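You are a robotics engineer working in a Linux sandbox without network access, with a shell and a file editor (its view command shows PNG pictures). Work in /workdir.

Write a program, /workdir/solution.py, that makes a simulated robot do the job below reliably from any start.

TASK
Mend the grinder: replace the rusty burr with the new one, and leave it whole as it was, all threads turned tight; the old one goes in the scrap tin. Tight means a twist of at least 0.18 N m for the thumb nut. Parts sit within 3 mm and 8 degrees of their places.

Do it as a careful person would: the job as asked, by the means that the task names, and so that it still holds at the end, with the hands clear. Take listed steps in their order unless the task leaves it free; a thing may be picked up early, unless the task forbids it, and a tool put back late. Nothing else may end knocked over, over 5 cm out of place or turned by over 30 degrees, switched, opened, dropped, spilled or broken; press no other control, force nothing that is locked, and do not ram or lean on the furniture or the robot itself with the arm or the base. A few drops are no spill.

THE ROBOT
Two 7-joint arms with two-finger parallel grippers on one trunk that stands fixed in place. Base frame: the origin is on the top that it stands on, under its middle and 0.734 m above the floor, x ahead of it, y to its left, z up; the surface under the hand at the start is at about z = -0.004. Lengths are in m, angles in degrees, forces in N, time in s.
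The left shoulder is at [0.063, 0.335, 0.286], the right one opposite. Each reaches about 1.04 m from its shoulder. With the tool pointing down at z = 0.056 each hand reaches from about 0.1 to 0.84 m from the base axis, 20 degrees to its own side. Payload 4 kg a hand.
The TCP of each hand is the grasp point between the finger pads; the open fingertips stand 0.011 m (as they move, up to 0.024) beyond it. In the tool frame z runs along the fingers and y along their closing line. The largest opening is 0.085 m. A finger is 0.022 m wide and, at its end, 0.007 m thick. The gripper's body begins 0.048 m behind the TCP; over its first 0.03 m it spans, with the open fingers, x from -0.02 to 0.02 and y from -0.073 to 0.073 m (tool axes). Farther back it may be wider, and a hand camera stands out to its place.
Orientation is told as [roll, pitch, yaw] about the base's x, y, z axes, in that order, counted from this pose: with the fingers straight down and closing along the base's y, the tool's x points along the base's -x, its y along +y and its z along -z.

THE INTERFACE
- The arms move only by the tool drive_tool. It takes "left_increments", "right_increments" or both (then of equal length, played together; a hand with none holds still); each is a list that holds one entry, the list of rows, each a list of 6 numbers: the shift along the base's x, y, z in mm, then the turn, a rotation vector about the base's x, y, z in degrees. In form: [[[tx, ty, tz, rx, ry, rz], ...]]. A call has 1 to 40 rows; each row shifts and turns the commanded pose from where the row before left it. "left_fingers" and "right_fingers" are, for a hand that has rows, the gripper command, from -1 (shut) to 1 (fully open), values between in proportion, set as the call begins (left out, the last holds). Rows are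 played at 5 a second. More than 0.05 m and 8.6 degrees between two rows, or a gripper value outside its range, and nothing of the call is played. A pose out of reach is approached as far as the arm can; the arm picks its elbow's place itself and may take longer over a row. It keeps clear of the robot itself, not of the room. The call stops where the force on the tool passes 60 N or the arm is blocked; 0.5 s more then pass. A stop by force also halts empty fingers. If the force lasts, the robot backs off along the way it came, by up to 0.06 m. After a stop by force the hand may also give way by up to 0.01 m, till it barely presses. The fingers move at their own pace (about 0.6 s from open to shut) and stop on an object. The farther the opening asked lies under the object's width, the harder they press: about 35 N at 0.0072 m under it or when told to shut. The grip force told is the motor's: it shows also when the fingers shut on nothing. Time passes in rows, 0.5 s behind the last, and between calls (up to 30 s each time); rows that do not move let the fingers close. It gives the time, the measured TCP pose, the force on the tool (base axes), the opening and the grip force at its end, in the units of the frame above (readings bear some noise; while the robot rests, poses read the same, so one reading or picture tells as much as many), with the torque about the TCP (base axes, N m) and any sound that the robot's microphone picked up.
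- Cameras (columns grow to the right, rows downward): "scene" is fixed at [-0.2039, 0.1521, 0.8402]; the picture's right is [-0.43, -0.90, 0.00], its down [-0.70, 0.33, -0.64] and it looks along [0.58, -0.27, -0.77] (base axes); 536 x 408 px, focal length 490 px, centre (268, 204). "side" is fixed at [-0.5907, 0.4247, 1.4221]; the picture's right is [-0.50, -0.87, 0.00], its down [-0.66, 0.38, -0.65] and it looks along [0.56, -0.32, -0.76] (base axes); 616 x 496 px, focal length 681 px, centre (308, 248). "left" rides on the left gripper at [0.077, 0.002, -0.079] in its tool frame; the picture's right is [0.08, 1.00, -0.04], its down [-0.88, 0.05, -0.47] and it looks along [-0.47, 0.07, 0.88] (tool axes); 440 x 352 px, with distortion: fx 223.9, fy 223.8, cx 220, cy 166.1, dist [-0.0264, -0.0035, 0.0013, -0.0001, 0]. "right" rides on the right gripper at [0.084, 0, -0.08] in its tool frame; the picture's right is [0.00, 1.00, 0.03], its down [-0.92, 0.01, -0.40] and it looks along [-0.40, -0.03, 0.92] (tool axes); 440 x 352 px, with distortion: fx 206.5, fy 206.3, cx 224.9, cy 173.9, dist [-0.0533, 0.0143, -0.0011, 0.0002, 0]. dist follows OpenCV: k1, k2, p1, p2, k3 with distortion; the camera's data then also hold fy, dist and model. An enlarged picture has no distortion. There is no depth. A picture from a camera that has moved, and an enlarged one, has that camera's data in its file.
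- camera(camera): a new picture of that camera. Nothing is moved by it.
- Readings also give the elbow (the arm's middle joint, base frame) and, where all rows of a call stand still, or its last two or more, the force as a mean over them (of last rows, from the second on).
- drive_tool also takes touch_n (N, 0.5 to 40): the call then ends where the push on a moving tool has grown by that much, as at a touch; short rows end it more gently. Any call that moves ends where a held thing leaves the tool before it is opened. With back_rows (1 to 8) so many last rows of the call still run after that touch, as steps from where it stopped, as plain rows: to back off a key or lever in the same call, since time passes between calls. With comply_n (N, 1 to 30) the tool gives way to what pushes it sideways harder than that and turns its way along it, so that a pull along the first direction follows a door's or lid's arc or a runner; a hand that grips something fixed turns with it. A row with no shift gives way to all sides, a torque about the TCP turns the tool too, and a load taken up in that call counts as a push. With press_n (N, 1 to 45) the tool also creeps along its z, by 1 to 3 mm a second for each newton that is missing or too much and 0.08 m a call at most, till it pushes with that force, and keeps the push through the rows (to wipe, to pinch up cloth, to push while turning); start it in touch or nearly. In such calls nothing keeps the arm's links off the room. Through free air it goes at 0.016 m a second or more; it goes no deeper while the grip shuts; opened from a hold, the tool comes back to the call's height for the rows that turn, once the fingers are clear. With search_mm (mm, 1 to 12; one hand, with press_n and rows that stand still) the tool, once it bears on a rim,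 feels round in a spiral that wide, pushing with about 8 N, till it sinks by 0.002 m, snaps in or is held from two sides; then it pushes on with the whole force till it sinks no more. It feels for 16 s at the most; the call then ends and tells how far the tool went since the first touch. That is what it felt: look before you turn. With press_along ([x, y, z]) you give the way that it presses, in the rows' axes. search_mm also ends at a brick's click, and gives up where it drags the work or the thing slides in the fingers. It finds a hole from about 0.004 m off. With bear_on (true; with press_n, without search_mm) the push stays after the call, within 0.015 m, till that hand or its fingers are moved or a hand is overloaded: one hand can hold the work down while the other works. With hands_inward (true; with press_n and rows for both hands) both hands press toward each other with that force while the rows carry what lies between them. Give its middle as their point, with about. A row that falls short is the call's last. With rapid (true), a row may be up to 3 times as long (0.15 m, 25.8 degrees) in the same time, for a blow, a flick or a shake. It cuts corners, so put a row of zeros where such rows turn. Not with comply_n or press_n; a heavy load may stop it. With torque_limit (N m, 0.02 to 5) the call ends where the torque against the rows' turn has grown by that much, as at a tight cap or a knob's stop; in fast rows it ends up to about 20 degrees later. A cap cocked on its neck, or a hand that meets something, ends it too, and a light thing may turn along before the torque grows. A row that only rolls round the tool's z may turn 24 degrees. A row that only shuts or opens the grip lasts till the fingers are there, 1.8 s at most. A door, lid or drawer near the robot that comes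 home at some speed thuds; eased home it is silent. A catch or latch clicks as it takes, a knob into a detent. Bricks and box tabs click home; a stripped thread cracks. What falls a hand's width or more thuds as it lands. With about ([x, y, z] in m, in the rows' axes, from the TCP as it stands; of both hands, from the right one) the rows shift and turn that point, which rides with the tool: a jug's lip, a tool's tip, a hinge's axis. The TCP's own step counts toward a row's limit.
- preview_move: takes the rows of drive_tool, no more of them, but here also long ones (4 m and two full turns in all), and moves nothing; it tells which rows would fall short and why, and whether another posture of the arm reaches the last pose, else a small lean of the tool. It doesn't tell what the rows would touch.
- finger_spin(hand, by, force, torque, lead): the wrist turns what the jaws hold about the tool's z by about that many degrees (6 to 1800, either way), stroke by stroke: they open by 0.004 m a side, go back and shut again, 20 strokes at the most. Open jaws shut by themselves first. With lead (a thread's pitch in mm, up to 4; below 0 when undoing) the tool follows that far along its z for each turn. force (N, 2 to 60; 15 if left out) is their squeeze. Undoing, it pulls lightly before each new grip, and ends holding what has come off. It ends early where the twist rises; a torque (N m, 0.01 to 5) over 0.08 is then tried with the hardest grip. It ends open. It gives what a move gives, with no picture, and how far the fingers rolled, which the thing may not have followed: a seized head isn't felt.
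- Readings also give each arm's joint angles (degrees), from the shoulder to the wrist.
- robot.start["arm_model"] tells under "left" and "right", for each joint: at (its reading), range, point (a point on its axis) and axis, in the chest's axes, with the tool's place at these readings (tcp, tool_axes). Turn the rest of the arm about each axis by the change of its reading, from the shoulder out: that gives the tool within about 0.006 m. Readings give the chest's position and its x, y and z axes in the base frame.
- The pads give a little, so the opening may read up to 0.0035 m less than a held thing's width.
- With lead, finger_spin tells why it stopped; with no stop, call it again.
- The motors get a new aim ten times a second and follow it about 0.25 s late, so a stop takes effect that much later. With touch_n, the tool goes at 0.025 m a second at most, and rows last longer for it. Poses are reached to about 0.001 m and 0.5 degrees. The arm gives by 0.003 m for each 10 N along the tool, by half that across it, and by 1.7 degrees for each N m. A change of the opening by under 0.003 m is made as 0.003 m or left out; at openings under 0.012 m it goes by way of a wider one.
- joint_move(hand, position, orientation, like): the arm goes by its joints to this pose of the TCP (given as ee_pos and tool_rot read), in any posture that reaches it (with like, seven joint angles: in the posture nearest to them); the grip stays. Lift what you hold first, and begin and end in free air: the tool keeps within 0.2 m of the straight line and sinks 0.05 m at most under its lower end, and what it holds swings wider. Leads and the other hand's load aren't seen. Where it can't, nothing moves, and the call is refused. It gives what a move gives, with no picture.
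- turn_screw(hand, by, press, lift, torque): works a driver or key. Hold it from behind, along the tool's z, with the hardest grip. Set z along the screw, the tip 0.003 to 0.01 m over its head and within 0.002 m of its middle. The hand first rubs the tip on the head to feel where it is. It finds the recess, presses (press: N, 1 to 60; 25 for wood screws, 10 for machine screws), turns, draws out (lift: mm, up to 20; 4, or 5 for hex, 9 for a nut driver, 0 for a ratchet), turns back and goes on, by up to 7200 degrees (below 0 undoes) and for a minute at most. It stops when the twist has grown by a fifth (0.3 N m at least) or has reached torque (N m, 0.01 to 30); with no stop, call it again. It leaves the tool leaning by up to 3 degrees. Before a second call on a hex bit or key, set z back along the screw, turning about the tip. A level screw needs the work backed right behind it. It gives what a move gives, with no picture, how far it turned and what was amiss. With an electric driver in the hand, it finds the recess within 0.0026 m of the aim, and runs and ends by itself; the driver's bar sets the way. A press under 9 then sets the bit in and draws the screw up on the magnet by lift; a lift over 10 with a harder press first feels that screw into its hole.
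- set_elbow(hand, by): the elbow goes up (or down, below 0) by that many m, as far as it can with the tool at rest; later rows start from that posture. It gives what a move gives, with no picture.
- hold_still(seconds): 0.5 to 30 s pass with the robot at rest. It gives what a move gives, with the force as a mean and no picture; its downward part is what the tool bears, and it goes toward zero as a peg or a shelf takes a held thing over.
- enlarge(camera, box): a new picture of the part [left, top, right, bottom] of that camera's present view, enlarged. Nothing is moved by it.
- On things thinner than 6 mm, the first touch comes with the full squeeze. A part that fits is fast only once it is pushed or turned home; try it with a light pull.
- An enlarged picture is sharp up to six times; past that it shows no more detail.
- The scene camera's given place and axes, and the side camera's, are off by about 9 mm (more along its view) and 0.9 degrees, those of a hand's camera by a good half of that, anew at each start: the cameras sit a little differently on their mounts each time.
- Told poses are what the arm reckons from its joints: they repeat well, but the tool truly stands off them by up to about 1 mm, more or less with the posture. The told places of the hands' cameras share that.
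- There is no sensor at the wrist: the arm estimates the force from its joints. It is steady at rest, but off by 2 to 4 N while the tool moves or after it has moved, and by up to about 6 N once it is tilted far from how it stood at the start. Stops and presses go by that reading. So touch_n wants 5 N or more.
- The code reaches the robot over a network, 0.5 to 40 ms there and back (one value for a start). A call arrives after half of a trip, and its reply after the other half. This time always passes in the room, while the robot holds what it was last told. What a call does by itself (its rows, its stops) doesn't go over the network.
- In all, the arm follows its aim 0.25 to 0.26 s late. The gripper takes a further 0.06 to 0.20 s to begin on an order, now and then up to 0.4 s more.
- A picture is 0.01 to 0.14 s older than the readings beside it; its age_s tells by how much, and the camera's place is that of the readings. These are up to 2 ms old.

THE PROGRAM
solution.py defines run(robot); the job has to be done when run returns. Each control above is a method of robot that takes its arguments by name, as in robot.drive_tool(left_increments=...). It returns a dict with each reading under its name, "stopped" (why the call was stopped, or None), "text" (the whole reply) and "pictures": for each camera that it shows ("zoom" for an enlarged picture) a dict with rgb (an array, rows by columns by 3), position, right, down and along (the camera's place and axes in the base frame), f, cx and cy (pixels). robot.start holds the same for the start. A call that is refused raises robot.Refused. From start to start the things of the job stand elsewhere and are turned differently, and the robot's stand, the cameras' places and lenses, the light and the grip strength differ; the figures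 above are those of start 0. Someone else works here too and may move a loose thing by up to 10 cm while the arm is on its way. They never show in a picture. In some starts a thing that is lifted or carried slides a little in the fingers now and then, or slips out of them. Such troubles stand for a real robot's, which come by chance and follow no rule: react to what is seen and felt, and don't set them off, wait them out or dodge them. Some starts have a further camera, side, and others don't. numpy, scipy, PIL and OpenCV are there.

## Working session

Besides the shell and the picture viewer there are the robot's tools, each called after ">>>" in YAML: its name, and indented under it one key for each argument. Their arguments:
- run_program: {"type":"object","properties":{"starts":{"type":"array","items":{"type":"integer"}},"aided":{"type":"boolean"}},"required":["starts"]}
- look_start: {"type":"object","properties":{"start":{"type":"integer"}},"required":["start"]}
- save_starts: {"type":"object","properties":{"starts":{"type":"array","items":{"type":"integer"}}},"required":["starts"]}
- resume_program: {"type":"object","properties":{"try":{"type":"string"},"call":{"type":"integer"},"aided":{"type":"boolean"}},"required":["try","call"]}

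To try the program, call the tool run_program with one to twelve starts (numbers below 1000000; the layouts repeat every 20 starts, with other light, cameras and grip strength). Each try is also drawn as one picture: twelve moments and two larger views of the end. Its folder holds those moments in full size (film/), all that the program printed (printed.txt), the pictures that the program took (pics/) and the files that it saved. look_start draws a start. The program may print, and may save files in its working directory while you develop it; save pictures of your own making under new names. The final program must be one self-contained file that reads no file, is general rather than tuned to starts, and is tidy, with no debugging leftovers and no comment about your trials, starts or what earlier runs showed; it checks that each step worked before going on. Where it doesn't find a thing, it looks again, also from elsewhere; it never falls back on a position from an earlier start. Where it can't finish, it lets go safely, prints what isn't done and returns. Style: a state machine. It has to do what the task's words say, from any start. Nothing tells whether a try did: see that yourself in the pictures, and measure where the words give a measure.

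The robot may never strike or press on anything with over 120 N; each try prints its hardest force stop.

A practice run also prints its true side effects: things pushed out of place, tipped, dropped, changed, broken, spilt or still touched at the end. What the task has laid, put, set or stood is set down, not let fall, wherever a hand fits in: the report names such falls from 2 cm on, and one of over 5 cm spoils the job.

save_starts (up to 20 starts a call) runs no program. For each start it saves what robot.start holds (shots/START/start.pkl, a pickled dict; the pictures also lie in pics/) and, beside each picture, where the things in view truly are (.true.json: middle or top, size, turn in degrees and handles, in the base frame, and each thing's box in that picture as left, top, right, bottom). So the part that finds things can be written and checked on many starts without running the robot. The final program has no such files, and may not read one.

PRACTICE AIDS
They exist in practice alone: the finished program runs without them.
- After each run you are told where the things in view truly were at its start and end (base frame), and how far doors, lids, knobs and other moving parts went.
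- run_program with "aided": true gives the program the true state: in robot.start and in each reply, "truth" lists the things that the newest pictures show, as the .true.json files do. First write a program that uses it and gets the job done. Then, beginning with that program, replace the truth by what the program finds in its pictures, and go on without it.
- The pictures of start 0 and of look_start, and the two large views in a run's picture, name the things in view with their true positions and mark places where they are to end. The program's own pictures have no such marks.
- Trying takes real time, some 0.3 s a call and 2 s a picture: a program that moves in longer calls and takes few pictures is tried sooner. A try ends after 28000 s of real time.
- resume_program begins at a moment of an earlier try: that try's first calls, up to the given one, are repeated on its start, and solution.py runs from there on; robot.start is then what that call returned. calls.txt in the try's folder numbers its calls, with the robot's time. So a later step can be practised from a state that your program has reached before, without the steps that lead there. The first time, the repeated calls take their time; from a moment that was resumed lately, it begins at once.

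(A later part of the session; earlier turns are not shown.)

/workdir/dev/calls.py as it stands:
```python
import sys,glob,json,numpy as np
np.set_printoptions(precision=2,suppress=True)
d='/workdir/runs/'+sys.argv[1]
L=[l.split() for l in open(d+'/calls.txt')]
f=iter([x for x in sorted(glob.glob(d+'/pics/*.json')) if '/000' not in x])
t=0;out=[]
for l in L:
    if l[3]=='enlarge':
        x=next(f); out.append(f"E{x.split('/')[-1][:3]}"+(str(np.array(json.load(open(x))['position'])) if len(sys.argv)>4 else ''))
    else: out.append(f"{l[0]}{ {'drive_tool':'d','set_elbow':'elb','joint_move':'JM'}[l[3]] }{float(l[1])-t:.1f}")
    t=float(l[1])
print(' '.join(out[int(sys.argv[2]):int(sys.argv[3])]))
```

```bash
cd /workdir/runs && python ../dev/calls.py 047_start3111 48 350 | fold -w 4000; echo; python ../dev/calls.py 047_start3102 115 400;echo; python ../dev/calls.py 047_start3108 115 300
```

```text
49d10.6 50d1.6 51d1.5 E065 53d4.0 E068 55d4.0 E070 57d4.0 E073 59d2.0 E075 E076 E078 E079 64d2.4 65d7.0 E083 E084 68d1.2 69d3.0 70d1.2 71d3.2 72d1.8 73d3.2 74d1.1 75d1.1 76d3.4 77d1.4 78d3.1 79d1.2 80d1.1 81d3.2 82d1.4 83d3.1 84d1.1 85d1.0 86d3.2 87d1.5 88d3.2 89d1.1 90d1.0 91d3.1 92d1.4 93d3.2 94d1.1 95d1.1 96d3.2 97d1.5 98d3.2 99d1.1 100d1.0 101d3.1 102d1.4 103d3.2 104d1.1 105d1.1 106d3.2 107d1.8 108d3.1 109d1.2 110d0.9 111d1.5 112d1.7 E139 114d5.6 E141 116d2.9 117d2.0 118d1.3 119d2.0 E147 121d1.0 122d4.2 E150 E151 125d1.5 126d3.1 127d1.1 128d2.5 E157 130d5.5 E159 132d2.7 133d2.3 134d1.1 135d2.0 E165 137d1.1 138d2.2 139d1.9 140d1.9 E171 E172 143d1.6 144d4.4 145d1.0 146d5.8 E178 148d3.1 149d1.7 150d0.9 151d1.2 152d1.1 153d2.8 E185 E186 E187 E188 158d4.2 159d3.5 E192 161d22.0 162d2.5 E196 E197 165d4.4 166d3.1 167d1.1 168d2.6 169d4.0 E204 171d2.9 172d2.2 173d0.9 174d2.0 E209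 E210 177d5.8 178d2.1 179d2.2 180d2.1 181d2.1 182d2.2 183d2.1 184d1.9 185d0.8 186d2.1 187d2.3 188d2.1 189d2.1 190d2.2 191d1.9 192d2.0 193d1.9 E230 195d4.0 E232 197d4.0 E234 199d4.0 E237 201d1.8 E239 203d3.2 204elb3.5 205d1.9 206d2.0 207d1.9 208d2.1 209d1.9 E247 E248 212d1.2 213d4.5 214d1.1 215d5.8 E254 217d2.4 218d1.8 219d1.7 E258 221d1.8 E260 223d2.4 224d2.4 225d1.2 226d1.9 E266 E267 229d6.9 230JM8.5 231d1.5 232d1.3 233d2.3 234d2.1 235d2.2 236d2.1 237d2.1 238d2.2 239d2.1 240d1.9 241d2.0 E282 243d1.2 244d3.1 245d1.1 246d2.6 E287 248d2.5 249d2.2 250d1.9 251d1.9 E293 253d1.4 254d1.1 E296 256d1.5 257d8.4 258d0.9 259d2.3 E301 261d1.3 262d2.0 263d2.0 264d1.9 265d1.9 266d1.8 E309 268d3.4 E311 E312 E313 E314 273d4.2 274d3.1 E317 276d19.8 277d5.3 E321 E322 280d4.2 281d3.1 282d1.2 283d2.4 E327 285d3.0 286d2.1 287d1.9 288d2.0 E332 290d1.5 291d1.1 E335 293d2.1 294d7.7 295d1.1 296d1.7 297d1.0 298d2.3 E343 300d1.2 301d4.2 E346 303d1.5 304d3.1 305d1.0 306d2.4 E351 308d5.7 E354 310d1.7 311d1.2 E357 313d1.8 314d2.1 315d1.1 316d1.3 317d2.7 318d1.1 319d1.2 320d1.9 E366 322d1.3 323d4.4 E369 325d1.2 326d3.1 327d1.2 328d2.5 E374 330d4.4 E377 332d1.7 333d1.2 E380 335d1.5 336d1.8 337d5.9 338d1.0 339d1.3 340d3.2 E387 342d1.2 343d1.8 344d3.3 345d0.9 346d3.4 E393 348d1.2 349d1.2 350d3.2

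116d3.1 117d1.1 118d1.1 119d2.7 120d1.5 E149 122d9.3 E152 124d2.4 125d2.6 126d0.9 127d1.9 E157 129d1.4 130d5.0 E161 E162 133d1.5 134d3.0 135d1.1 136d2.5 E167 138d5.7 E170 140d2.7 141d2.2 142d1.1 143d1.9 E175 145d1.0 146d6.3 E179 E180 149d1.6 150d4.4 151d1.1 152d5.8 E185 154d6.5 E188 156d2.9 157d2.5 158d0.9 159d1.9 E193 161d1.3 162d4.0 E196 E197 165d1.2 166d4.4 167d0.9 168d5.8 E203 170d4.8 E205 172d3.6 E207 174d2.6 175d2.3 176d1.1 177d1.9 E213 E214 180d0.8 181elb2.6 182d2.0 183d1.9 184d2.4 185elb2.8 186d1.9 187d1.7 E224 189d1.2 190d3.1 191d1.2 192d2.5 E229 194elb1.9 195d2.1 196d2.2 197d3.2 198d1.9 E236 200d1.5 201d1.1 E239 203d1.5 204d2.8 205d1.1 206d6.7 207d1.1 208d2.4 E247 210d1.3 211d3.7 212JM5.2 213d2.1 214d2.2 215d2.1 216d2.1 217d2.1 218d1.9 219d1.9 220d1.9 E260 222d1.9 223d3.1 224d1.1 225d2.5 E265 227d3.6 E267 229d1.5 230d1.1 E270 232d2.1 233d8.3 234d1.0 235d2.3 E276 237d1.3 238d2.0 239d1.9 240d1.9 E281 242d1.5 243d3.2 244d1.1 245d0.9 246d1.1 247d2.3 248d2.2 249d2.1 250d2.1 251d2.1 252d1.9 253d1.9 254d0.8 255d2.1 256d1.9 257d1.9 258d1.9 259d1.9 260d2.0 261d1.9 E304 263d3.9 E306 265d3.9 E308 267d3.9 E310 269d1.9 E312 271d4.6 272d4.7 E316 E317 275d4.8 276d3.1 277d1.1 278d2.5 E322 280d4.4 E324 282d1.7 283d1.1 E327 285d1.8 286d1.3 287d1.1 288d1.3 289d17.1 290d1.0 291d1.1 292d1.3 293d17.1 294d1.1 295d1.1 296d1.2 297d17.1 298d1.0 299d1.5 E345 301d6.5 E347 303d2.8 304d2.6 305d0.9 306d1.9 E353 E354 309d4.5 310d1.5 E357 E358 313d4.4 314d3.1 315d1.2 316d2.5 E363 318d4.5 E365 320d1.6 321d1.1 E368 323d1.7 324d3.0 325d0.9 326d1.9 E374 328d4.1 329d1.9 330d1.9 331d1.9 332d1.9 333d1.9 334d1.9 335d1.0 336d2.3 337d2.1 338d2.1 339d2.1 340d2.1 341d2.1 342d2.1 343d2.0 344d1.9 E393 346d1.1 347d3.2 348d0.9 349d2.5 E398 351d5.5 E400 353d1.7 354d1.1 E403 356d1.5 357d1.7 358d6.0 359d1.3 360d1.3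 361d3.5 E411 363d1.2 364d1.1 365d3.0 366d1.5 367d3.2 E417 369d1.2 370d0.9 371d3.0 372d1.3 373d3.2 E423 375d1.2 376d1.4 377d3.0 378d1.5 379d3.8 E429 381d1.9 382d1.1 383d3.5 384d1.4 385d3.1 E436 387d1.2 388d1.1 389d3.0 390d1.8 391d3.1 E442 393d1.2 394d1.1 395d3.1 396d1.4 397d3.0 E448 399d1.2 400d0.9

116d1.1 117d3.4 118d1.0 119d3.4 120d1.1 121d0.9 122d3.4 123d0.9 124d3.5 125d1.2 126d1.1 127d3.3 128d1.0 129d3.3 130d1.1 131d1.2 132d1.9 133d1.6 E164 135d8.0 E166 137d2.4 138d2.2 139d0.9 140d1.9 E172 142d1.0 143d7.0 E175 E176 146d1.4 147d3.1 148d0.9 149d2.5 E182 151d5.2 E184 153d2.8 154d2.3 155d1.0 156d1.9 E190 158d1.0 159d4.2 E193 E194 162d1.6 163d4.2 164d1.1 165d5.6 E200 167d4.4 E202 169d3.0 170d2.2 171d0.9 172d1.9 E207 174d1.4 175d2.7 E210 E212 178d1.2 179d4.2 180d1.1 181d5.6 E217 183d4.7 E219 185d2.0 E222 187d2.4 188d2.4 189d0.9 190d2.0 E227 E228 193d0.8 194d4.7 E231 196d1.3 197d3.1 198d1.1 199d2.4 200d0.9 201d1.1 202d2.1 203d2.2 204d2.1 205d1.9 206d1.9 E244 E245 E246 E247 E248 E249 E250 E251 E252 216d1.5 217d5.4 E256 219d6.0 220d2.1 E259 E260 223d1.5 224d3.1 225d1.1 226d2.5 E265 228d6.0 E268 230d1.5 231d1.1 E271 233d1.6 234d8.0 235d1.2 236d2.3 E276 238d1.4 239d3.5 E279 241d1.9 242d3.1 243d1.6 244d0.9 245d1.1 246d2.1 247d0.8 248d3.9 E289 250d3.1 E291 E292 E293 E294 255d4.5 256d2.4 E298 258d20.9 259d3.1 E302 E303 262d4.3 263d3.1 264d1.3 265d2.5 E308 267d3.8 E310 269d1.5 270d1.1 E313 272d2.0 273d8.2 274d0.9 275d2.3 E319 277d1.3 278d4.0 E322 280d1.5 281d3.1 282d1.1 283d2.5 E327 285d5.4 E329 287d1.7 288d1.2 E332 290d1.8 291d3.0 292d0.9 293d1.9 E338 295d1.2 296d7.1 E341 298d1.2 299d3.2 300d0.9
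```

```bash
cd /workdir/runs && python - <<'E'
import cv2,glob,numpy as np
ids=[('3111',172),('3111',343),('3111',209),('3108',279),('3102',281),('3102',316),('3102',322),('3102',324),('3102',327),('3102',345),('3102',365),('3102',368)]
ims=[]
for s,i in ids:
    im=cv2.resize(cv2.imread(glob.glob('047_start%s/pics/%03d*.png'%(s,i))[0]),(400,320)); cv2.putText(im,s+' '+str(i),(4,20),0,.7,(255,255,0),2); ims.append(im)
cv2.imwrite('/tmp/m.png',np.vstack([np.hstack(ims[k:k+4]) for k in (0,4,8)]))
E
```

```text
(no output)
```

View /tmp/m.png

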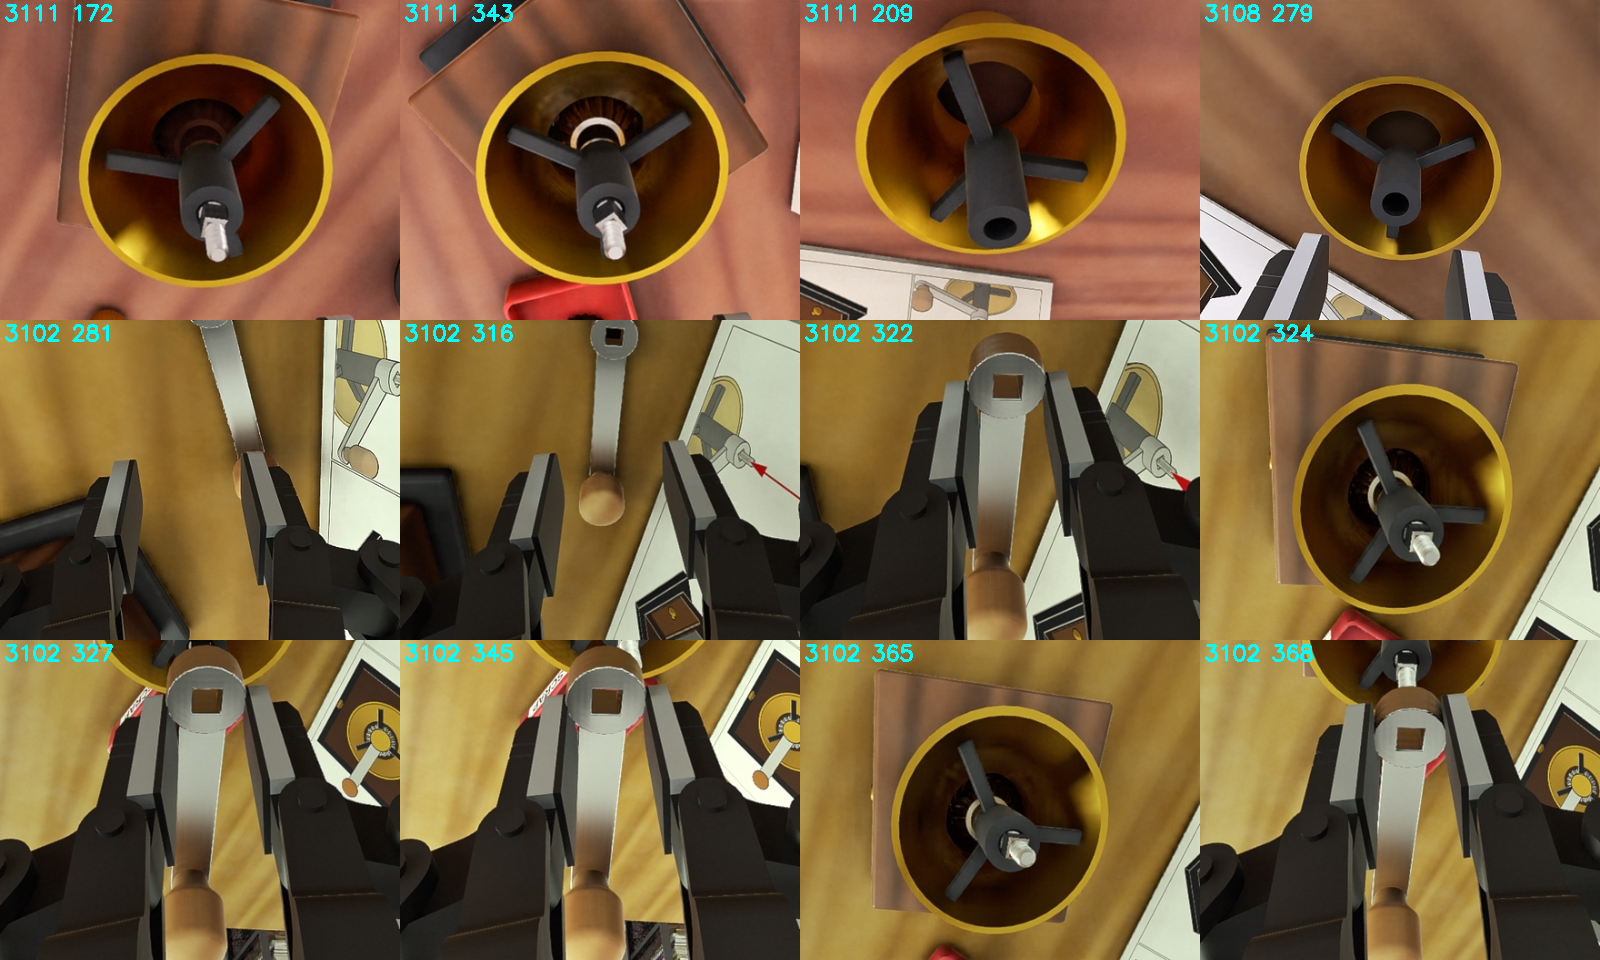

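>>> run_program:
  starts: [3112,3113,3114,3115,3116,3117,3118,3119,3122,3125,3128,3131]

```text
start 3112: the program ran to its end; ended at 815 s after 467 calls; force stops 0; side effects: none; picture: runs/048_start3112/film.png
truly, at the start (base frame, m): grinder base middle [0.188, -0.133, 0.093], turned -104.0 degrees; burr middle [0.193, 0.151, 0.018], turned -75.0 degrees; brass hopper middle [0.188, -0.133, 0.123], turned -104.0 degrees; grinder crank middle [0.178, -0.173, 0.177], turned -104.0 degrees; thumb nut middle [0.188, -0.133, 0.185], turned 68.0 degrees; rusty burr middle [0.188, -0.133, 0.102], turned -104.0 degrees; scrap top [0.226, -0.319, 0.002], turned -86.0 degrees; grinder leaflet middle [0.489, -0.087, 0.131], turned -76.0 degrees
truly, at the end (base frame, m): grinder base middle [0.188, -0.132, 0.093], turned -104.0 degrees; burr middle [0.188, -0.132, 0.102], turned -61.0 degrees; brass hopper middle [0.188, -0.132, 0.123], turned -104.0 degrees; grinder crank middle [0.177, -0.171, 0.179], turned -105.0 degrees; thumb nut middle [0.188, -0.132, 0.184], turned 140.0 degrees; rusty burr middle [0.228, -0.318, 0.022], turned -134.0 degrees; scrap top [0.226, -0.319, 0.002], turned -86.0 degrees
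Setback: the fingers missed the new burr
Setback: stopped in row 3 (right hand): the held thing left the tool; the commanded pose is now the measured one
The thumb nut took a twist of 0.31 N m.
The grinder is mended.

start 3113: the program ran to its end; ended at 724 s after 404 calls; force stops 0; side effects: none; picture: runs/048_start3113/film.png
truly, at the start (base frame, m): grinder base middle [0.263, 0.1, 0.091], turned -81.0 degrees; burr middle [0.187, 0.254, 0.016], turned -102.0 degrees; brass hopper middle [0.263, 0.1, 0.122], turned -81.0 degrees; grinder crank middle [0.27, 0.06, 0.177], turned -81.0 degrees; thumb nut middle [0.263, 0.1, 0.183], turned 84.0 degrees; rusty burr middle [0.263, 0.1, 0.101], turned -81.0 degrees; scrap top [0.213, -0.169, 0.001], turned -80.0 degrees; grinder leaflet middle [0.519, 0.039, 0.129], turned -93.0 degrees
truly, at the end (base frame, m): grinder base middle [0.264, 0.1, 0.091], turned -82.0 degrees; burr middle [0.264, 0.101, 0.101], turned -163.0 degrees; brass hopper middle [0.264, 0.101, 0.122], turned -79.0 degrees; grinder crank middle [0.269, 0.06, 0.177], turned -83.0 degrees; thumb nut middle [0.264, 0.1, 0.183], turned 31.0 degrees; rusty burr middle [0.214, -0.169, 0.02], turned 47.0 degrees; scrap top [0.213, -0.169, 0.001], turned -80.0 degrees
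The thumb nut took a twist of 0.31 N m.
The grinder is mended.

start 3114: the program ran to its end; ended at 681 s after 377 calls; force stops 0; side effects: none; picture: runs/048_start3114/film.png
truly, at the start (base frame, m): grinder base middle [0.557, 0.024, 0.089], turned 86.0 degrees; burr middle [0.418, -0.26, 0.016], turned 69.0 degrees; brass hopper middle [0.557, 0.024, 0.119], turned 86.0 degrees; grinder crank middle [0.56, 0.063, 0.172], turned 86.0 degrees; thumb nut middle [0.557, 0.024, 0.178], turned -82.0 degrees; rusty burr middle [0.557, 0.024, 0.099], turned 86.0 degrees; scrap top [0.398, 0.195, 0.001], turned 92.0 degrees; grinder leaflet middle [0.217, 0.014, 0.13], turned 88.0 degrees; scrap tin middle [0.398, 0.195, 0.011], turned 92.0 degrees
truly, at the end (base frame, m): grinder base middle [0.557, 0.023, 0.089], turned 86.0 degrees; burr middle [0.557, 0.023, 0.099], turned 53.0 degrees; brass hopper middle [0.557, 0.023, 0.119], turned 84.0 degrees; grinder crank middle [0.561, 0.062, 0.173], turned 84.0 degrees; thumb nut middle [0.557, 0.023, 0.178], turned 15.0 degrees; rusty burr middle [0.399, 0.195, 0.02], turned -5.0 degrees; scrap top [0.398, 0.195, 0.001], turned 92.0 degrees
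The thumb nut took a twist of 0.30 N m.
The grinder is mended.

start 3115: the program ran to its end; ended at 884 s after 485 calls; force stops 0; side effects: none; picture: runs/048_start3115/film.png
truly, at the start (base frame, m): grinder base middle [0.229, -0.022, 0.086], turned -90.0 degrees; burr middle [0.186, 0.217, 0.013], turned -97.0 degrees; brass hopper middle [0.229, -0.022, 0.116], turned -90.0 degrees; grinder crank middle [0.229, -0.061, 0.17], turned -90.0 degrees; thumb nut middle [0.229, -0.022, 0.175], turned -90.0 degrees; rusty burr middle [0.229, -0.022, 0.096], turned -90.0 degrees; scrap top [0.168, -0.199, -0.002], turned -105.0 degrees; grinder leaflet middle [0.47, 0.069, 0.127], turned -97.0 degrees
truly, at the end (base frame, m): grinder base middle [0.229, -0.021, 0.086], turned -90.0 degrees; burr middle [0.229, -0.021, 0.096], turned -129.0 degrees; brass hopper middle [0.229, -0.021, 0.116], turned -89.0 degrees; grinder crank middle [0.228, -0.061, 0.17], turned -92.0 degrees; thumb nut middle [0.229, -0.021, 0.175], turned 148.0 degrees; rusty burr middle [0.169, -0.199, 0.017], turned -150.0 degrees; scrap top [0.168, -0.199, -0.002], turned -105.0 degrees
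The thumb nut took a twist of 0.29 N m.
The grinder is mended.

start 3116: the program ran to its end; ended at 755 s after 413 calls; force stops 0; side effects: none; picture: runs/048_start3116/film.png
truly, at the start (base frame, m): grinder base middle [0.169, -0.081, 0.086], turned -127.0 degrees; burr middle [0.201, 0.167, 0.013], turned -63.0 degrees; brass hopper middle [0.169, -0.081, 0.115], turned -127.0 degrees; grinder crank middle [0.145, -0.113, 0.169], turned -127.0 degrees; thumb nut middle [0.169, -0.081, 0.174], turned -127.0 degrees; rusty burr middle [0.169, -0.081, 0.095], turned -127.0 degrees; scrap top [0.186, -0.269, -0.002], turned -74.0 degrees; grinder leaflet middle [0.487, 0.024, 0.127], turned -106.0 degrees
truly, at the end (base frame, m): grinder base middle [0.168, -0.081, 0.086], turned -127.0 degrees; burr middle [0.168, -0.082, 0.095], turned -49.0 degrees; brass hopper middle [0.168, -0.081, 0.115], turned -126.0 degrees; grinder crank middle [0.144, -0.112, 0.169], turned -129.0 degrees; thumb nut middle [0.168, -0.081, 0.174], turned 150.0 degrees; rusty burr middle [0.185, -0.269, 0.017], turned -127.0 degrees; scrap top [0.186, -0.269, -0.002], turned -74.0 degrees
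The thumb nut took a twist of 0.26 N m.
The grinder is mended.

start 3117: the program ran to its end; ended at 1018 s after 586 calls; force stops 0; side effects: none; picture: runs/048_start3117/film.png
truly, at the start (base frame, m): grinder base middle [0.21, -0.077, 0.093], turned -97.0 degrees; burr middle [0.207, 0.181, 0.016], turned -76.0 degrees; brass hopper middle [0.21, -0.077, 0.125], turned -97.0 degrees; grinder crank middle [0.205, -0.119, 0.18], turned -97.0 degrees; thumb nut middle [0.21, -0.077, 0.189], turned -22.0 degrees; rusty burr middle [0.21, -0.077, 0.104], turned -97.0 degrees; scrap top [0.205, -0.25, 0.001], turned -78.0 degrees; grinder leaflet middle [0.427, 0.031, 0.129], turned -99.0 degrees
truly, at the end (base frame, m): grinder base middle [0.21, -0.077, 0.093], turned -97.0 degrees; burr middle [0.21, -0.077, 0.104], turned 58.0 degrees; brass hopper middle [0.21, -0.077, 0.125], turned -97.0 degrees; grinder crank middle [0.203, -0.118, 0.182], turned -99.0 degrees; thumb nut middle [0.21, -0.077, 0.187], turned 117.0 degrees; rusty burr middle [0.205, -0.25, 0.021], turned -121.0 degrees; scrap top [0.205, -0.25, 0.001], turned -78.0 degrees
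Setback: stopped in row 3 (right hand): the held thing left the tool; the commanded pose is now the measured one
Setback: the thumb nut does not come off
The thumb nut took a twist of 0.35 N m.
The grinder is mended.

start 3118: the program ran to its end; ended at 1097 s after 720 calls; force stops 0; side effects: none; picture: runs/048_start3118/film.png
truly, at the start (base frame, m): grinder base middle [0.054, -0.188, 0.081], turned -104.0 degrees; burr middle [0.234, 0.109, 0.009], turned -106.0 degrees; brass hopper middle [0.054, -0.188, 0.11], turned -104.0 degrees; grinder crank middle [0.044, -0.226, 0.162], turned -104.0 degrees; thumb nut middle [0.054, -0.188, 0.169], turned 168.0 degrees; rusty burr middle [0.054, -0.188, 0.09], turned -104.0 degrees; scrap top [0.222, -0.338, -0.006], turned -83.0 degrees; grinder leaflet middle [0.468, -0.098, 0.123], turned -107.0 degrees; scrap tin middle [0.222, -0.338, 0.003], turned -83.0 degrees
truly, at the end (base frame, m): grinder base middle [0.053, -0.186, 0.081], turned -104.0 degrees; burr middle [0.053, -0.186, 0.09], turned -91.0 degrees; brass hopper middle [0.053, -0.186, 0.11], turned -106.0 degrees; grinder crank middle [0.042, -0.223, 0.163], turned -106.0 degrees; thumb nut middle [0.053, -0.186, 0.168], turned -127.0 degrees; rusty burr middle [0.219, -0.337, 0.013], turned 77.0 degrees; scrap top [0.222, -0.338, -0.006], turned -83.0 degrees
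Setback: stopped in row 7 (left hand): the held thing left the tool; the commanded pose is now the measured one
Setback: stopped in row 5 (left hand): the force on the tool changed by as much as was asked; the commanded pose now lies on the row's line, as far along as the tool got
Setback: the fingers met something on their way to the rusty burr
Setback: stopped in row 3 (left hand): the held thing left the tool; the commanded pose is now the measured one
Setback: the new burr left the fingers
The thumb nut took a twist of 0.30 N m.
The grinder is mended.

start 3119: the program ran to its end; ended at 709 s after 395 calls; force stops 0; side effects: none; picture: runs/048_start3119/film.png
truly, at the start (base frame, m): grinder base middle [0.204, -0.018, 0.091], turned -48.0 degrees; burr middle [0.181, 0.234, 0.015], turned -104.0 degrees; brass hopper middle [0.204, -0.018, 0.122], turned -48.0 degrees; grinder crank middle [0.231, -0.049, 0.179], turned -48.0 degrees; thumb nut middle [0.204, -0.018, 0.184], turned -48.0 degrees; rusty burr middle [0.204, -0.018, 0.101], turned -48.0 degrees; scrap top [0.166, -0.192, 0.0], turned -88.0 degrees; grinder leaflet middle [0.423, -0.035, 0.128], turned -91.0 degrees; scrap tin middle [0.166, -0.192, 0.01], turned -88.0 degrees
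truly, at the end (base frame, m): grinder base middle [0.204, -0.019, 0.091], turned -48.0 degrees; burr middle [0.204, -0.018, 0.101], turned -149.0 degrees; brass hopper middle [0.204, -0.018, 0.122], turned -47.0 degrees; grinder crank middle [0.23, -0.05, 0.179], turned -49.0 degrees; thumb nut middle [0.204, -0.019, 0.184], turned 100.0 degrees; rusty burr middle [0.166, -0.192, 0.02], turned -77.0 degrees; scrap top [0.166, -0.192, 0.0], turned -88.0 degrees
The thumb nut took a twist of 0.27 N m.
The grinder is mended.

start 3122: the program ran to its end; ended at 663 s after 365 calls; force stops 0; side effects: none; picture: runs/048_start3122/film.png
truly, at the start (base frame, m): grinder base middle [0.469, 0.017, 0.089], turned 111.0 degrees; burr middle [0.431, -0.191, 0.011], turned 81.0 degrees; brass hopper middle [0.469, 0.017, 0.12], turned 111.0 degrees; grinder crank middle [0.454, 0.056, 0.176], turned 111.0 degrees; thumb nut middle [0.469, 0.017, 0.185], turned -153.0 degrees; rusty burr middle [0.469, 0.017, 0.099], turned 111.0 degrees; scrap top [0.407, 0.19, -0.004], turned 79.0 degrees; grinder leaflet middle [0.207, -0.016, 0.124], turned 100.0 degrees; scrap tin middle [0.407, 0.19, 0.005], turned 79.0 degrees
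truly, at the end (base frame, m): grinder base middle [0.469, 0.016, 0.089], turned 111.0 degrees; burr middle [0.469, 0.016, 0.099], turned -38.0 degrees; brass hopper middle [0.469, 0.017, 0.12], turned 112.0 degrees; grinder crank middle [0.455, 0.056, 0.178], turned 109.0 degrees; thumb nut middle [0.469, 0.016, 0.183], turned -37.0 degrees; rusty burr middle [0.406, 0.19, 0.016], turned 112.0 degrees; scrap top [0.407, 0.19, -0.004], turned 79.0 degrees
The thumb nut took a twist of 0.31 N m.
The grinder is mended.

start 3125: the program ran to its end; ended at 2666 s after 1945 calls; force stops 0; side effects: ml nut on the floor; picture: runs/048_start3125/film.png
truly, at the start (base frame, m): grinder base middle [0.055, 0.193, 0.088], turned -77.0 degrees; burr middle [0.162, 0.274, 0.013], turned -90.0 degrees; brass hopper middle [0.055, 0.193, 0.118], turned -77.0 degrees; grinder crank middle [0.064, 0.154, 0.173], turned -77.0 degrees; thumb nut middle [0.055, 0.193, 0.179], turned -77.0 degrees; rusty burr middle [0.055, 0.193, 0.097], turned -77.0 degrees; scrap top [0.147, -0.106, -0.002], turned -108.0 degrees; grinder leaflet middle [0.458, 0.008, 0.126], turned -87.0 degrees
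truly, at the end (base frame, m): grinder base middle [0.055, 0.193, 0.088], turned -77.0 degrees; burr middle [0.055, 0.193, 0.097], turned -44.0 degrees; brass hopper middle [0.195, 0.052, 0.034], turned -89.0 degrees; grinder crank middle [0.264, 0.222, 0.009], turned 45.0 degrees; thumb nut middle [-1.021, 1.276, -0.724], turned -40.0 degrees; rusty burr middle [0.148, -0.106, 0.017], turned -46.0 degrees; scrap top [0.147, -0.106, -0.002], turned -108.0 degrees; grinder leaflet middle [0.458, 0.008, 0.126], turned -87.0 degrees
Setback: the thumb nut is not on the shaft
Setback: the thumb nut cannot be seen or reached
Setback: the thumb nut cannot be seen or reached
Setback: the thumb nut cannot be seen or reached
Setback: the thumb nut cannot be seen or reached
Setback: the thumb nut cannot be seen or reached
Setback: the thumb nut cannot be seen or reached
Not done: thumb nut to the table; hopper to the grinder; crank to the grinder; thumb nut to the grinder

start 3128: the program ran to its end; ended at 652 s after 365 calls; force stops 0; side effects: none; picture: runs/048_start3128/film.png
truly, at the start (base frame, m): grinder base middle [0.35, -0.223, 0.089], turned 31.0 degrees; burr middle [0.262, -0.068, 0.015], turned 5.0 degrees; brass hopper middle [0.35, -0.223, 0.119], turned 31.0 degrees; grinder crank middle [0.385, -0.202, 0.171], turned 31.0 degrees; thumb nut middle [0.35, -0.223, 0.179], turned 92.0 degrees; rusty burr middle [0.35, -0.223, 0.098], turned 31.0 degrees; scrap top [0.73, -0.093, 0.001], turned 19.0 degrees; grinder leaflet middle [0.415, 0.194, 0.129], turned 15.0 degrees
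truly, at the end (base frame, m): grinder base middle [0.35, -0.222, 0.089], turned 31.0 degrees; burr middle [0.35, -0.222, 0.098], turned -132.0 degrees; brass hopper middle [0.35, -0.222, 0.119], turned 31.0 degrees; grinder crank middle [0.384, -0.203, 0.173], turned 29.0 degrees; thumb nut middle [0.35, -0.222, 0.178], turned -96.0 degrees; rusty burr middle [0.73, -0.093, 0.019], turned 75.0 degrees; scrap top [0.73, -0.093, 0.001], turned 19.0 degrees
The thumb nut took a twist of 0.26 N m.
The grinder is mended.

start 3131: the program ran to its end; ended at 755 s after 421 calls; force stops 0; side effects: none; picture: runs/048_start3131/film.png
truly, at the start (base frame, m): grinder base middle [0.235, -0.039, 0.094], turned -75.0 degrees; burr middle [0.179, 0.259, 0.017], turned -89.0 degrees; brass hopper middle [0.235, -0.039, 0.126], turned -75.0 degrees; grinder crank middle [0.246, -0.08, 0.18], turned -75.0 degrees; thumb nut middle [0.235, -0.039, 0.19], turned -87.0 degrees; rusty burr middle [0.235, -0.039, 0.104], turned -75.0 degrees; scrap top [0.165, -0.207, 0.001], turned -97.0 degrees; grinder leaflet middle [0.485, -0.001, 0.13], turned -109.0 degrees; scrap tin middle [0.165, -0.207, 0.01], turned -97.0 degrees
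truly, at the end (base frame, m): grinder base middle [0.235, -0.04, 0.094], turned -75.0 degrees; burr middle [0.235, -0.04, 0.104], turned 126.0 degrees; brass hopper middle [0.235, -0.039, 0.126], turned -77.0 degrees; grinder crank middle [0.244, -0.08, 0.182], turned -77.0 degrees; thumb nut middle [0.235, -0.04, 0.188], turned 159.0 degrees; rusty burr middle [0.166, -0.207, 0.021], turned -120.0 degrees; scrap top [0.165, -0.207, 0.001], turned -96.0 degrees
The thumb nut took a twist of 0.29 N m.
The grinder is mended.
```

```bash
cd /workdir/runs && python ../dev/calls.py 048_start3125 340 470 p; echo; python ../dev/calls.py 048_start3117 110 260 p
```

```text
341d2.5 E106[ 0.42 -0.44  0.52] 343d2.4 344d1.8 E106[ 0.64 -0.06  0.51] 346d1.5 347d1.1 E106[ 0.64 -0.06  0.51] 349d1.8 350d2.9 351d1.1 352d2.0 E106[ 0.64 -0.06  0.51] 354d1.2 355d2.1 356d1.7 357d1.7 E106[ 0.64 -0.06  0.51] 359d1.2 360d3.1 361d1.2 362d2.5 E106[ 0.64 -0.06  0.51] 364d2.4 365d2.2 366d1.9 367d1.9 368d1.9 369d2.0 370d1.9 E107[0.33 0.06 0.51] 372d2.5 373d2.1 374d1.1 375d2.0 E107[0.33 0.06 0.51] 377d0.9 378d2.1 379d2.1 380d1.9 381d2.0 E107[0.33 0.06 0.51] 383d1.2 384d3.1 385d1.2 386d2.5 E107[0.33 0.06 0.51] 388d2.4 389d2.1 390d1.9 391d2.0 392d1.9 E107[0.33 0.06 0.51] 394d1.7 395d1.1 E107[0.33 0.06 0.51] 397d1.6 398d1.6 399d3.3 400d1.2 401d1.3 402d1.7 E107[0.33 0.06 0.51] 404d1.0 405d0.7 406d1.7 407d1.2 408elb3.2 409d1.6 E108[0.5  0.22 0.54] 411d2.4 412d2.1 413d2.1 414d2.0 415d1.9 416d1.9 417d1.9 E109[0.5  0.22 0.54] E109[0.5  0.22 0.54] 420d2.1 E109[0.5  0.22 0.54] E109[0.5  0.22 0.54] E109[0.5 0.2 0.5] 424d5.4 E109[0.5 0.2 0.5] E109[0.5 0.2 0.5] 427d6.7 E110[ 0.21 -0.6   0.21] E111[0.24 0.67 0.51] 430d1.6 431d1.5 E112[0.24 0.67 0.51] E112[0.24 0.01 0.51] 434d2.1 435d1.9 436d1.7 437d1.7 E112[0.24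 0.67 0.51] E112[0.24 0.67 0.51] E112[0.64 0.05 0.51] E113[0.24 0.67 0.51] 442d2.4 443d1.9 444d1.9 445d2.0 446d1.9 447d1.9 E113[0.24 0.67 0.51] E113[ 0.32 -0.07  0.51] 450d4.4 E113[ 0.32 -0.07  0.51] E113[0.27 0.03 0.21] 453d3.4 E114[0.27 0.03 0.2 ] E115[0.27 0.03 0.2 ] E115[0.27 0.03 0.21] 457d2.6 458d2.1 459d2.1 460d2.2 461d2.1 462d2.1 463d2.0 464d2.1 465d2.1 466d2.1 467d2.0 468d1.9 E116[ 0.25 -0.08  0.15] E117[ 0.4  -0.11  0.32]

111d3.3 112d0.9 113d3.3 114d1.1 115d1.1 116d1.4 117d3.4 118d0.9 119d3.3 120d1.1 121d0.9 122d1.9 123d1.1 124d0.9 125d1.1 126d1.3 127d1.2 128d1.9 129d1.9 130d1.9 131d1.9 132d1.9 133d1.9 E161[ 0.17 -0.05  0.35] 135d1.2 136d2.0 137d1.9 138d1.9 139d1.9 140d1.9 141d1.9 E170[ 0.27 -0.13  0.35] E171[ 0.27 -0.13  0.35] 144d1.2 145d3.1 146d0.9 147d3.5 148d0.9 149d3.3 150d1.1 151d1.1 152d1.3 153d3.3 154d1.1 155d3.3 156d1.1 157d1.1 158d1.3 159d3.3 160d1.1 161d3.2 162d1.1 163d1.1 164d1.3 165d3.3 166d0.9 167d3.4 168d1.1 169d0.9 170d1.2 171d3.3 172d0.9 173d3.3 174d1.1 175d0.9 176d1.4 177d3.3 178d1.1 179d3.4 180d1.1 181d1.1 182d1.2 183d3.3 184d0.9 185d3.2 186d1.1 187d1.1 188d1.3 189d3.3 190d1.3 191d3.2 192d1.1 193d1.1 194d1.3 195d3.3 196d0.9 197d3.3 198d1.1 199d0.9 200d1.2 201d3.3 202d1.5 203d3.3 204d1.1 205d1.1 206d1.2 207d3.3 208d1.3 209d3.2 210d1.1 211d1.1 212d1.2 213d3.3 214d0.9 215d3.3 216d1.1 217d1.1 218d1.3 219d3.3 220d1.3 221d3.2 222d1.1 223d1.1 224d1.3 225d3.2 226d1.3 227d3.3 228d1.1 229d1.1 230d1.3 231d3.3 232d1.1 233d3.3 234d1.2 235d1.1 236d1.1 237d3.3 238d0.9 239d3.2 240d1.2 241d1.1 242d1.3 243d3.2 244d0.9 245d3.3 246d1.1 247d0.9 248d1.3 249d3.2 250d0.9 251d3.3 252d1.1 253d1.1 254d1.2 255d0.9 256d0.9 257d1.5 258d0.8 259d1.5 E299[ 0.27 -0.13  0.35]
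```

```bash
cd /workdir/runs && sed -i "s|sorted(glob.glob(d+'/pics/\*.json'))|sorted(glob.glob(d+'/pics/*.json'),key=lambda x:int(x.split('/')[-1].split('_')[0]))|; s|x.split('/')\[-1\]\[:3\]|x.split('/')[-1].split('_')[0]|; s/precision=2/precision=4/" ../dev/calls.py && ls 048_start3125/pics | sort -n | sed -n '7,12p'; ls 048_start3125/pics | wc -l; grep -c enlarge 048_start3125/calls.txt; python ../dev/calls.py 048_start3125 352 412 p; echo; python ../dev/calls.py 045_start1025 300 380 p
```

```text
000_side.json
000_side.png
015_zoom.json
015_zoom.png
016_zoom.json
016_zoom.png
1548
770
E398[0.0817 0.1169 0.3184] 354d1.2 355d2.1 356d1.7 357d1.7 E403[ 0.2487 -0.0098  0.1535] 359d1.2 360d3.1 361d1.2 362d2.5 E408[ 0.2492 -0.0085  0.1385] 364d2.4 365d2.2 366d1.9 367d1.9 368d1.9 369d2.0 370d1.9 E417[0.1742 0.0178 0.1429] 372d2.5 373d2.1 374d1.1 375d2.0 E422[0.175  0.0185 0.1536] 377d0.9 378d2.1 379d2.1 380d1.9 381d2.0 E428[0.3013 0.1022 0.1529] 383d1.2 384d3.1 385d1.2 386d2.5 E433[0.3011 0.1031 0.1386] 388d2.4 389d2.1 390d1.9 391d2.0 392d1.9 E440[0.0466 0.1459 0.3107] 394d1.7 395d1.1 E443[-0.0022  0.1342  0.2977] 397d1.6 398d1.6 399d3.3 400d1.2 401d1.3 402d1.7 E450[-0.0016  0.1345  0.2809] 404d1.0 405d0.7 406d1.7 407d1.2 408elb3.2 409d1.6 E457[-0.0071  0.138   0.3268] 411d2.4 412d2.1

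301d2.9 302d2.1 303d2.1 304d2.1 305d2.1 306d2.1 307d1.9 E350[0.0498 0.1515 0.364 ] 309d1.5 310d1.1 E354[0.0008 0.1457 0.3508] 312d2.0 313d6.7 314d1.1 315d2.7 316d1.3 317d2.3 E361[0.0003 0.146  0.3188] 319d1.3 320d2.1 321d2.1 322d2.4 323d2.1 324d1.9 325d1.9 326d1.9 E371[0.2953 0.1285 0.1481] 328d1.4 329d3.1 330d1.1 331d2.4 E376[0.2952 0.1288 0.1307] 333d2.7 334d1.9 335d2.3 E380[0.0462 0.1305 0.3043] 337d1.7 338d1.1 E383[0.0824 0.1255 0.2918] 340d1.7 341d2.1 342d1.1 343d1.9 344d1.1 345d1.9 E391[0.0825 0.1259 0.3133] 347d1.2 348d2.0 349d1.7 350d1.7 E396[ 0.2458 -0.0027  0.147 ] 352d1.2 353d3.1 354d0.9 355d2.5 E401[ 0.2463 -0.002   0.1318] 357d2.6 358d2.1 359d2.1 360d2.1 361d2.1 362d2.1 363d1.9 364d1.9 E411[0.0552 0.1516 0.3049] 366d1.7 367d1.1 E414[0.0065 0.1395 0.291 ] 369d1.5 370d1.5 371d3.3 372d1.5 373d1.1 374d1.8 E421[0.0065 0.138  0.2745] 376d1.2 377d1.1 378d1.6 379d1.1 380d1.7
```

```bash
cd /workdir/runs && python - <<'E'
import cv2,glob,numpy as np
ids=[('048_start3125',i) for i in (408,428,433,440,443,450,457)]+[('045_start1025',411),('045_start1025',414),('045_start1025',421),('048_start3117',161),('048_start3117',171)]
ims=[]
for s,i in ids:
    im=cv2.resize(cv2.imread(glob.glob('%s/pics/%03d_*.png'%(s,i))[0]),(400,320)); cv2.putText(im,s[9:]+' '+str(i),(4,20),0,.7,(255,255,0),2); ims.append(im)
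cv2.imwrite('/tmp/m.png',np.vstack([np.hstack(ims[k:k+4]) for k in (0,4,8)]))
E
```

```text
(no output)
```

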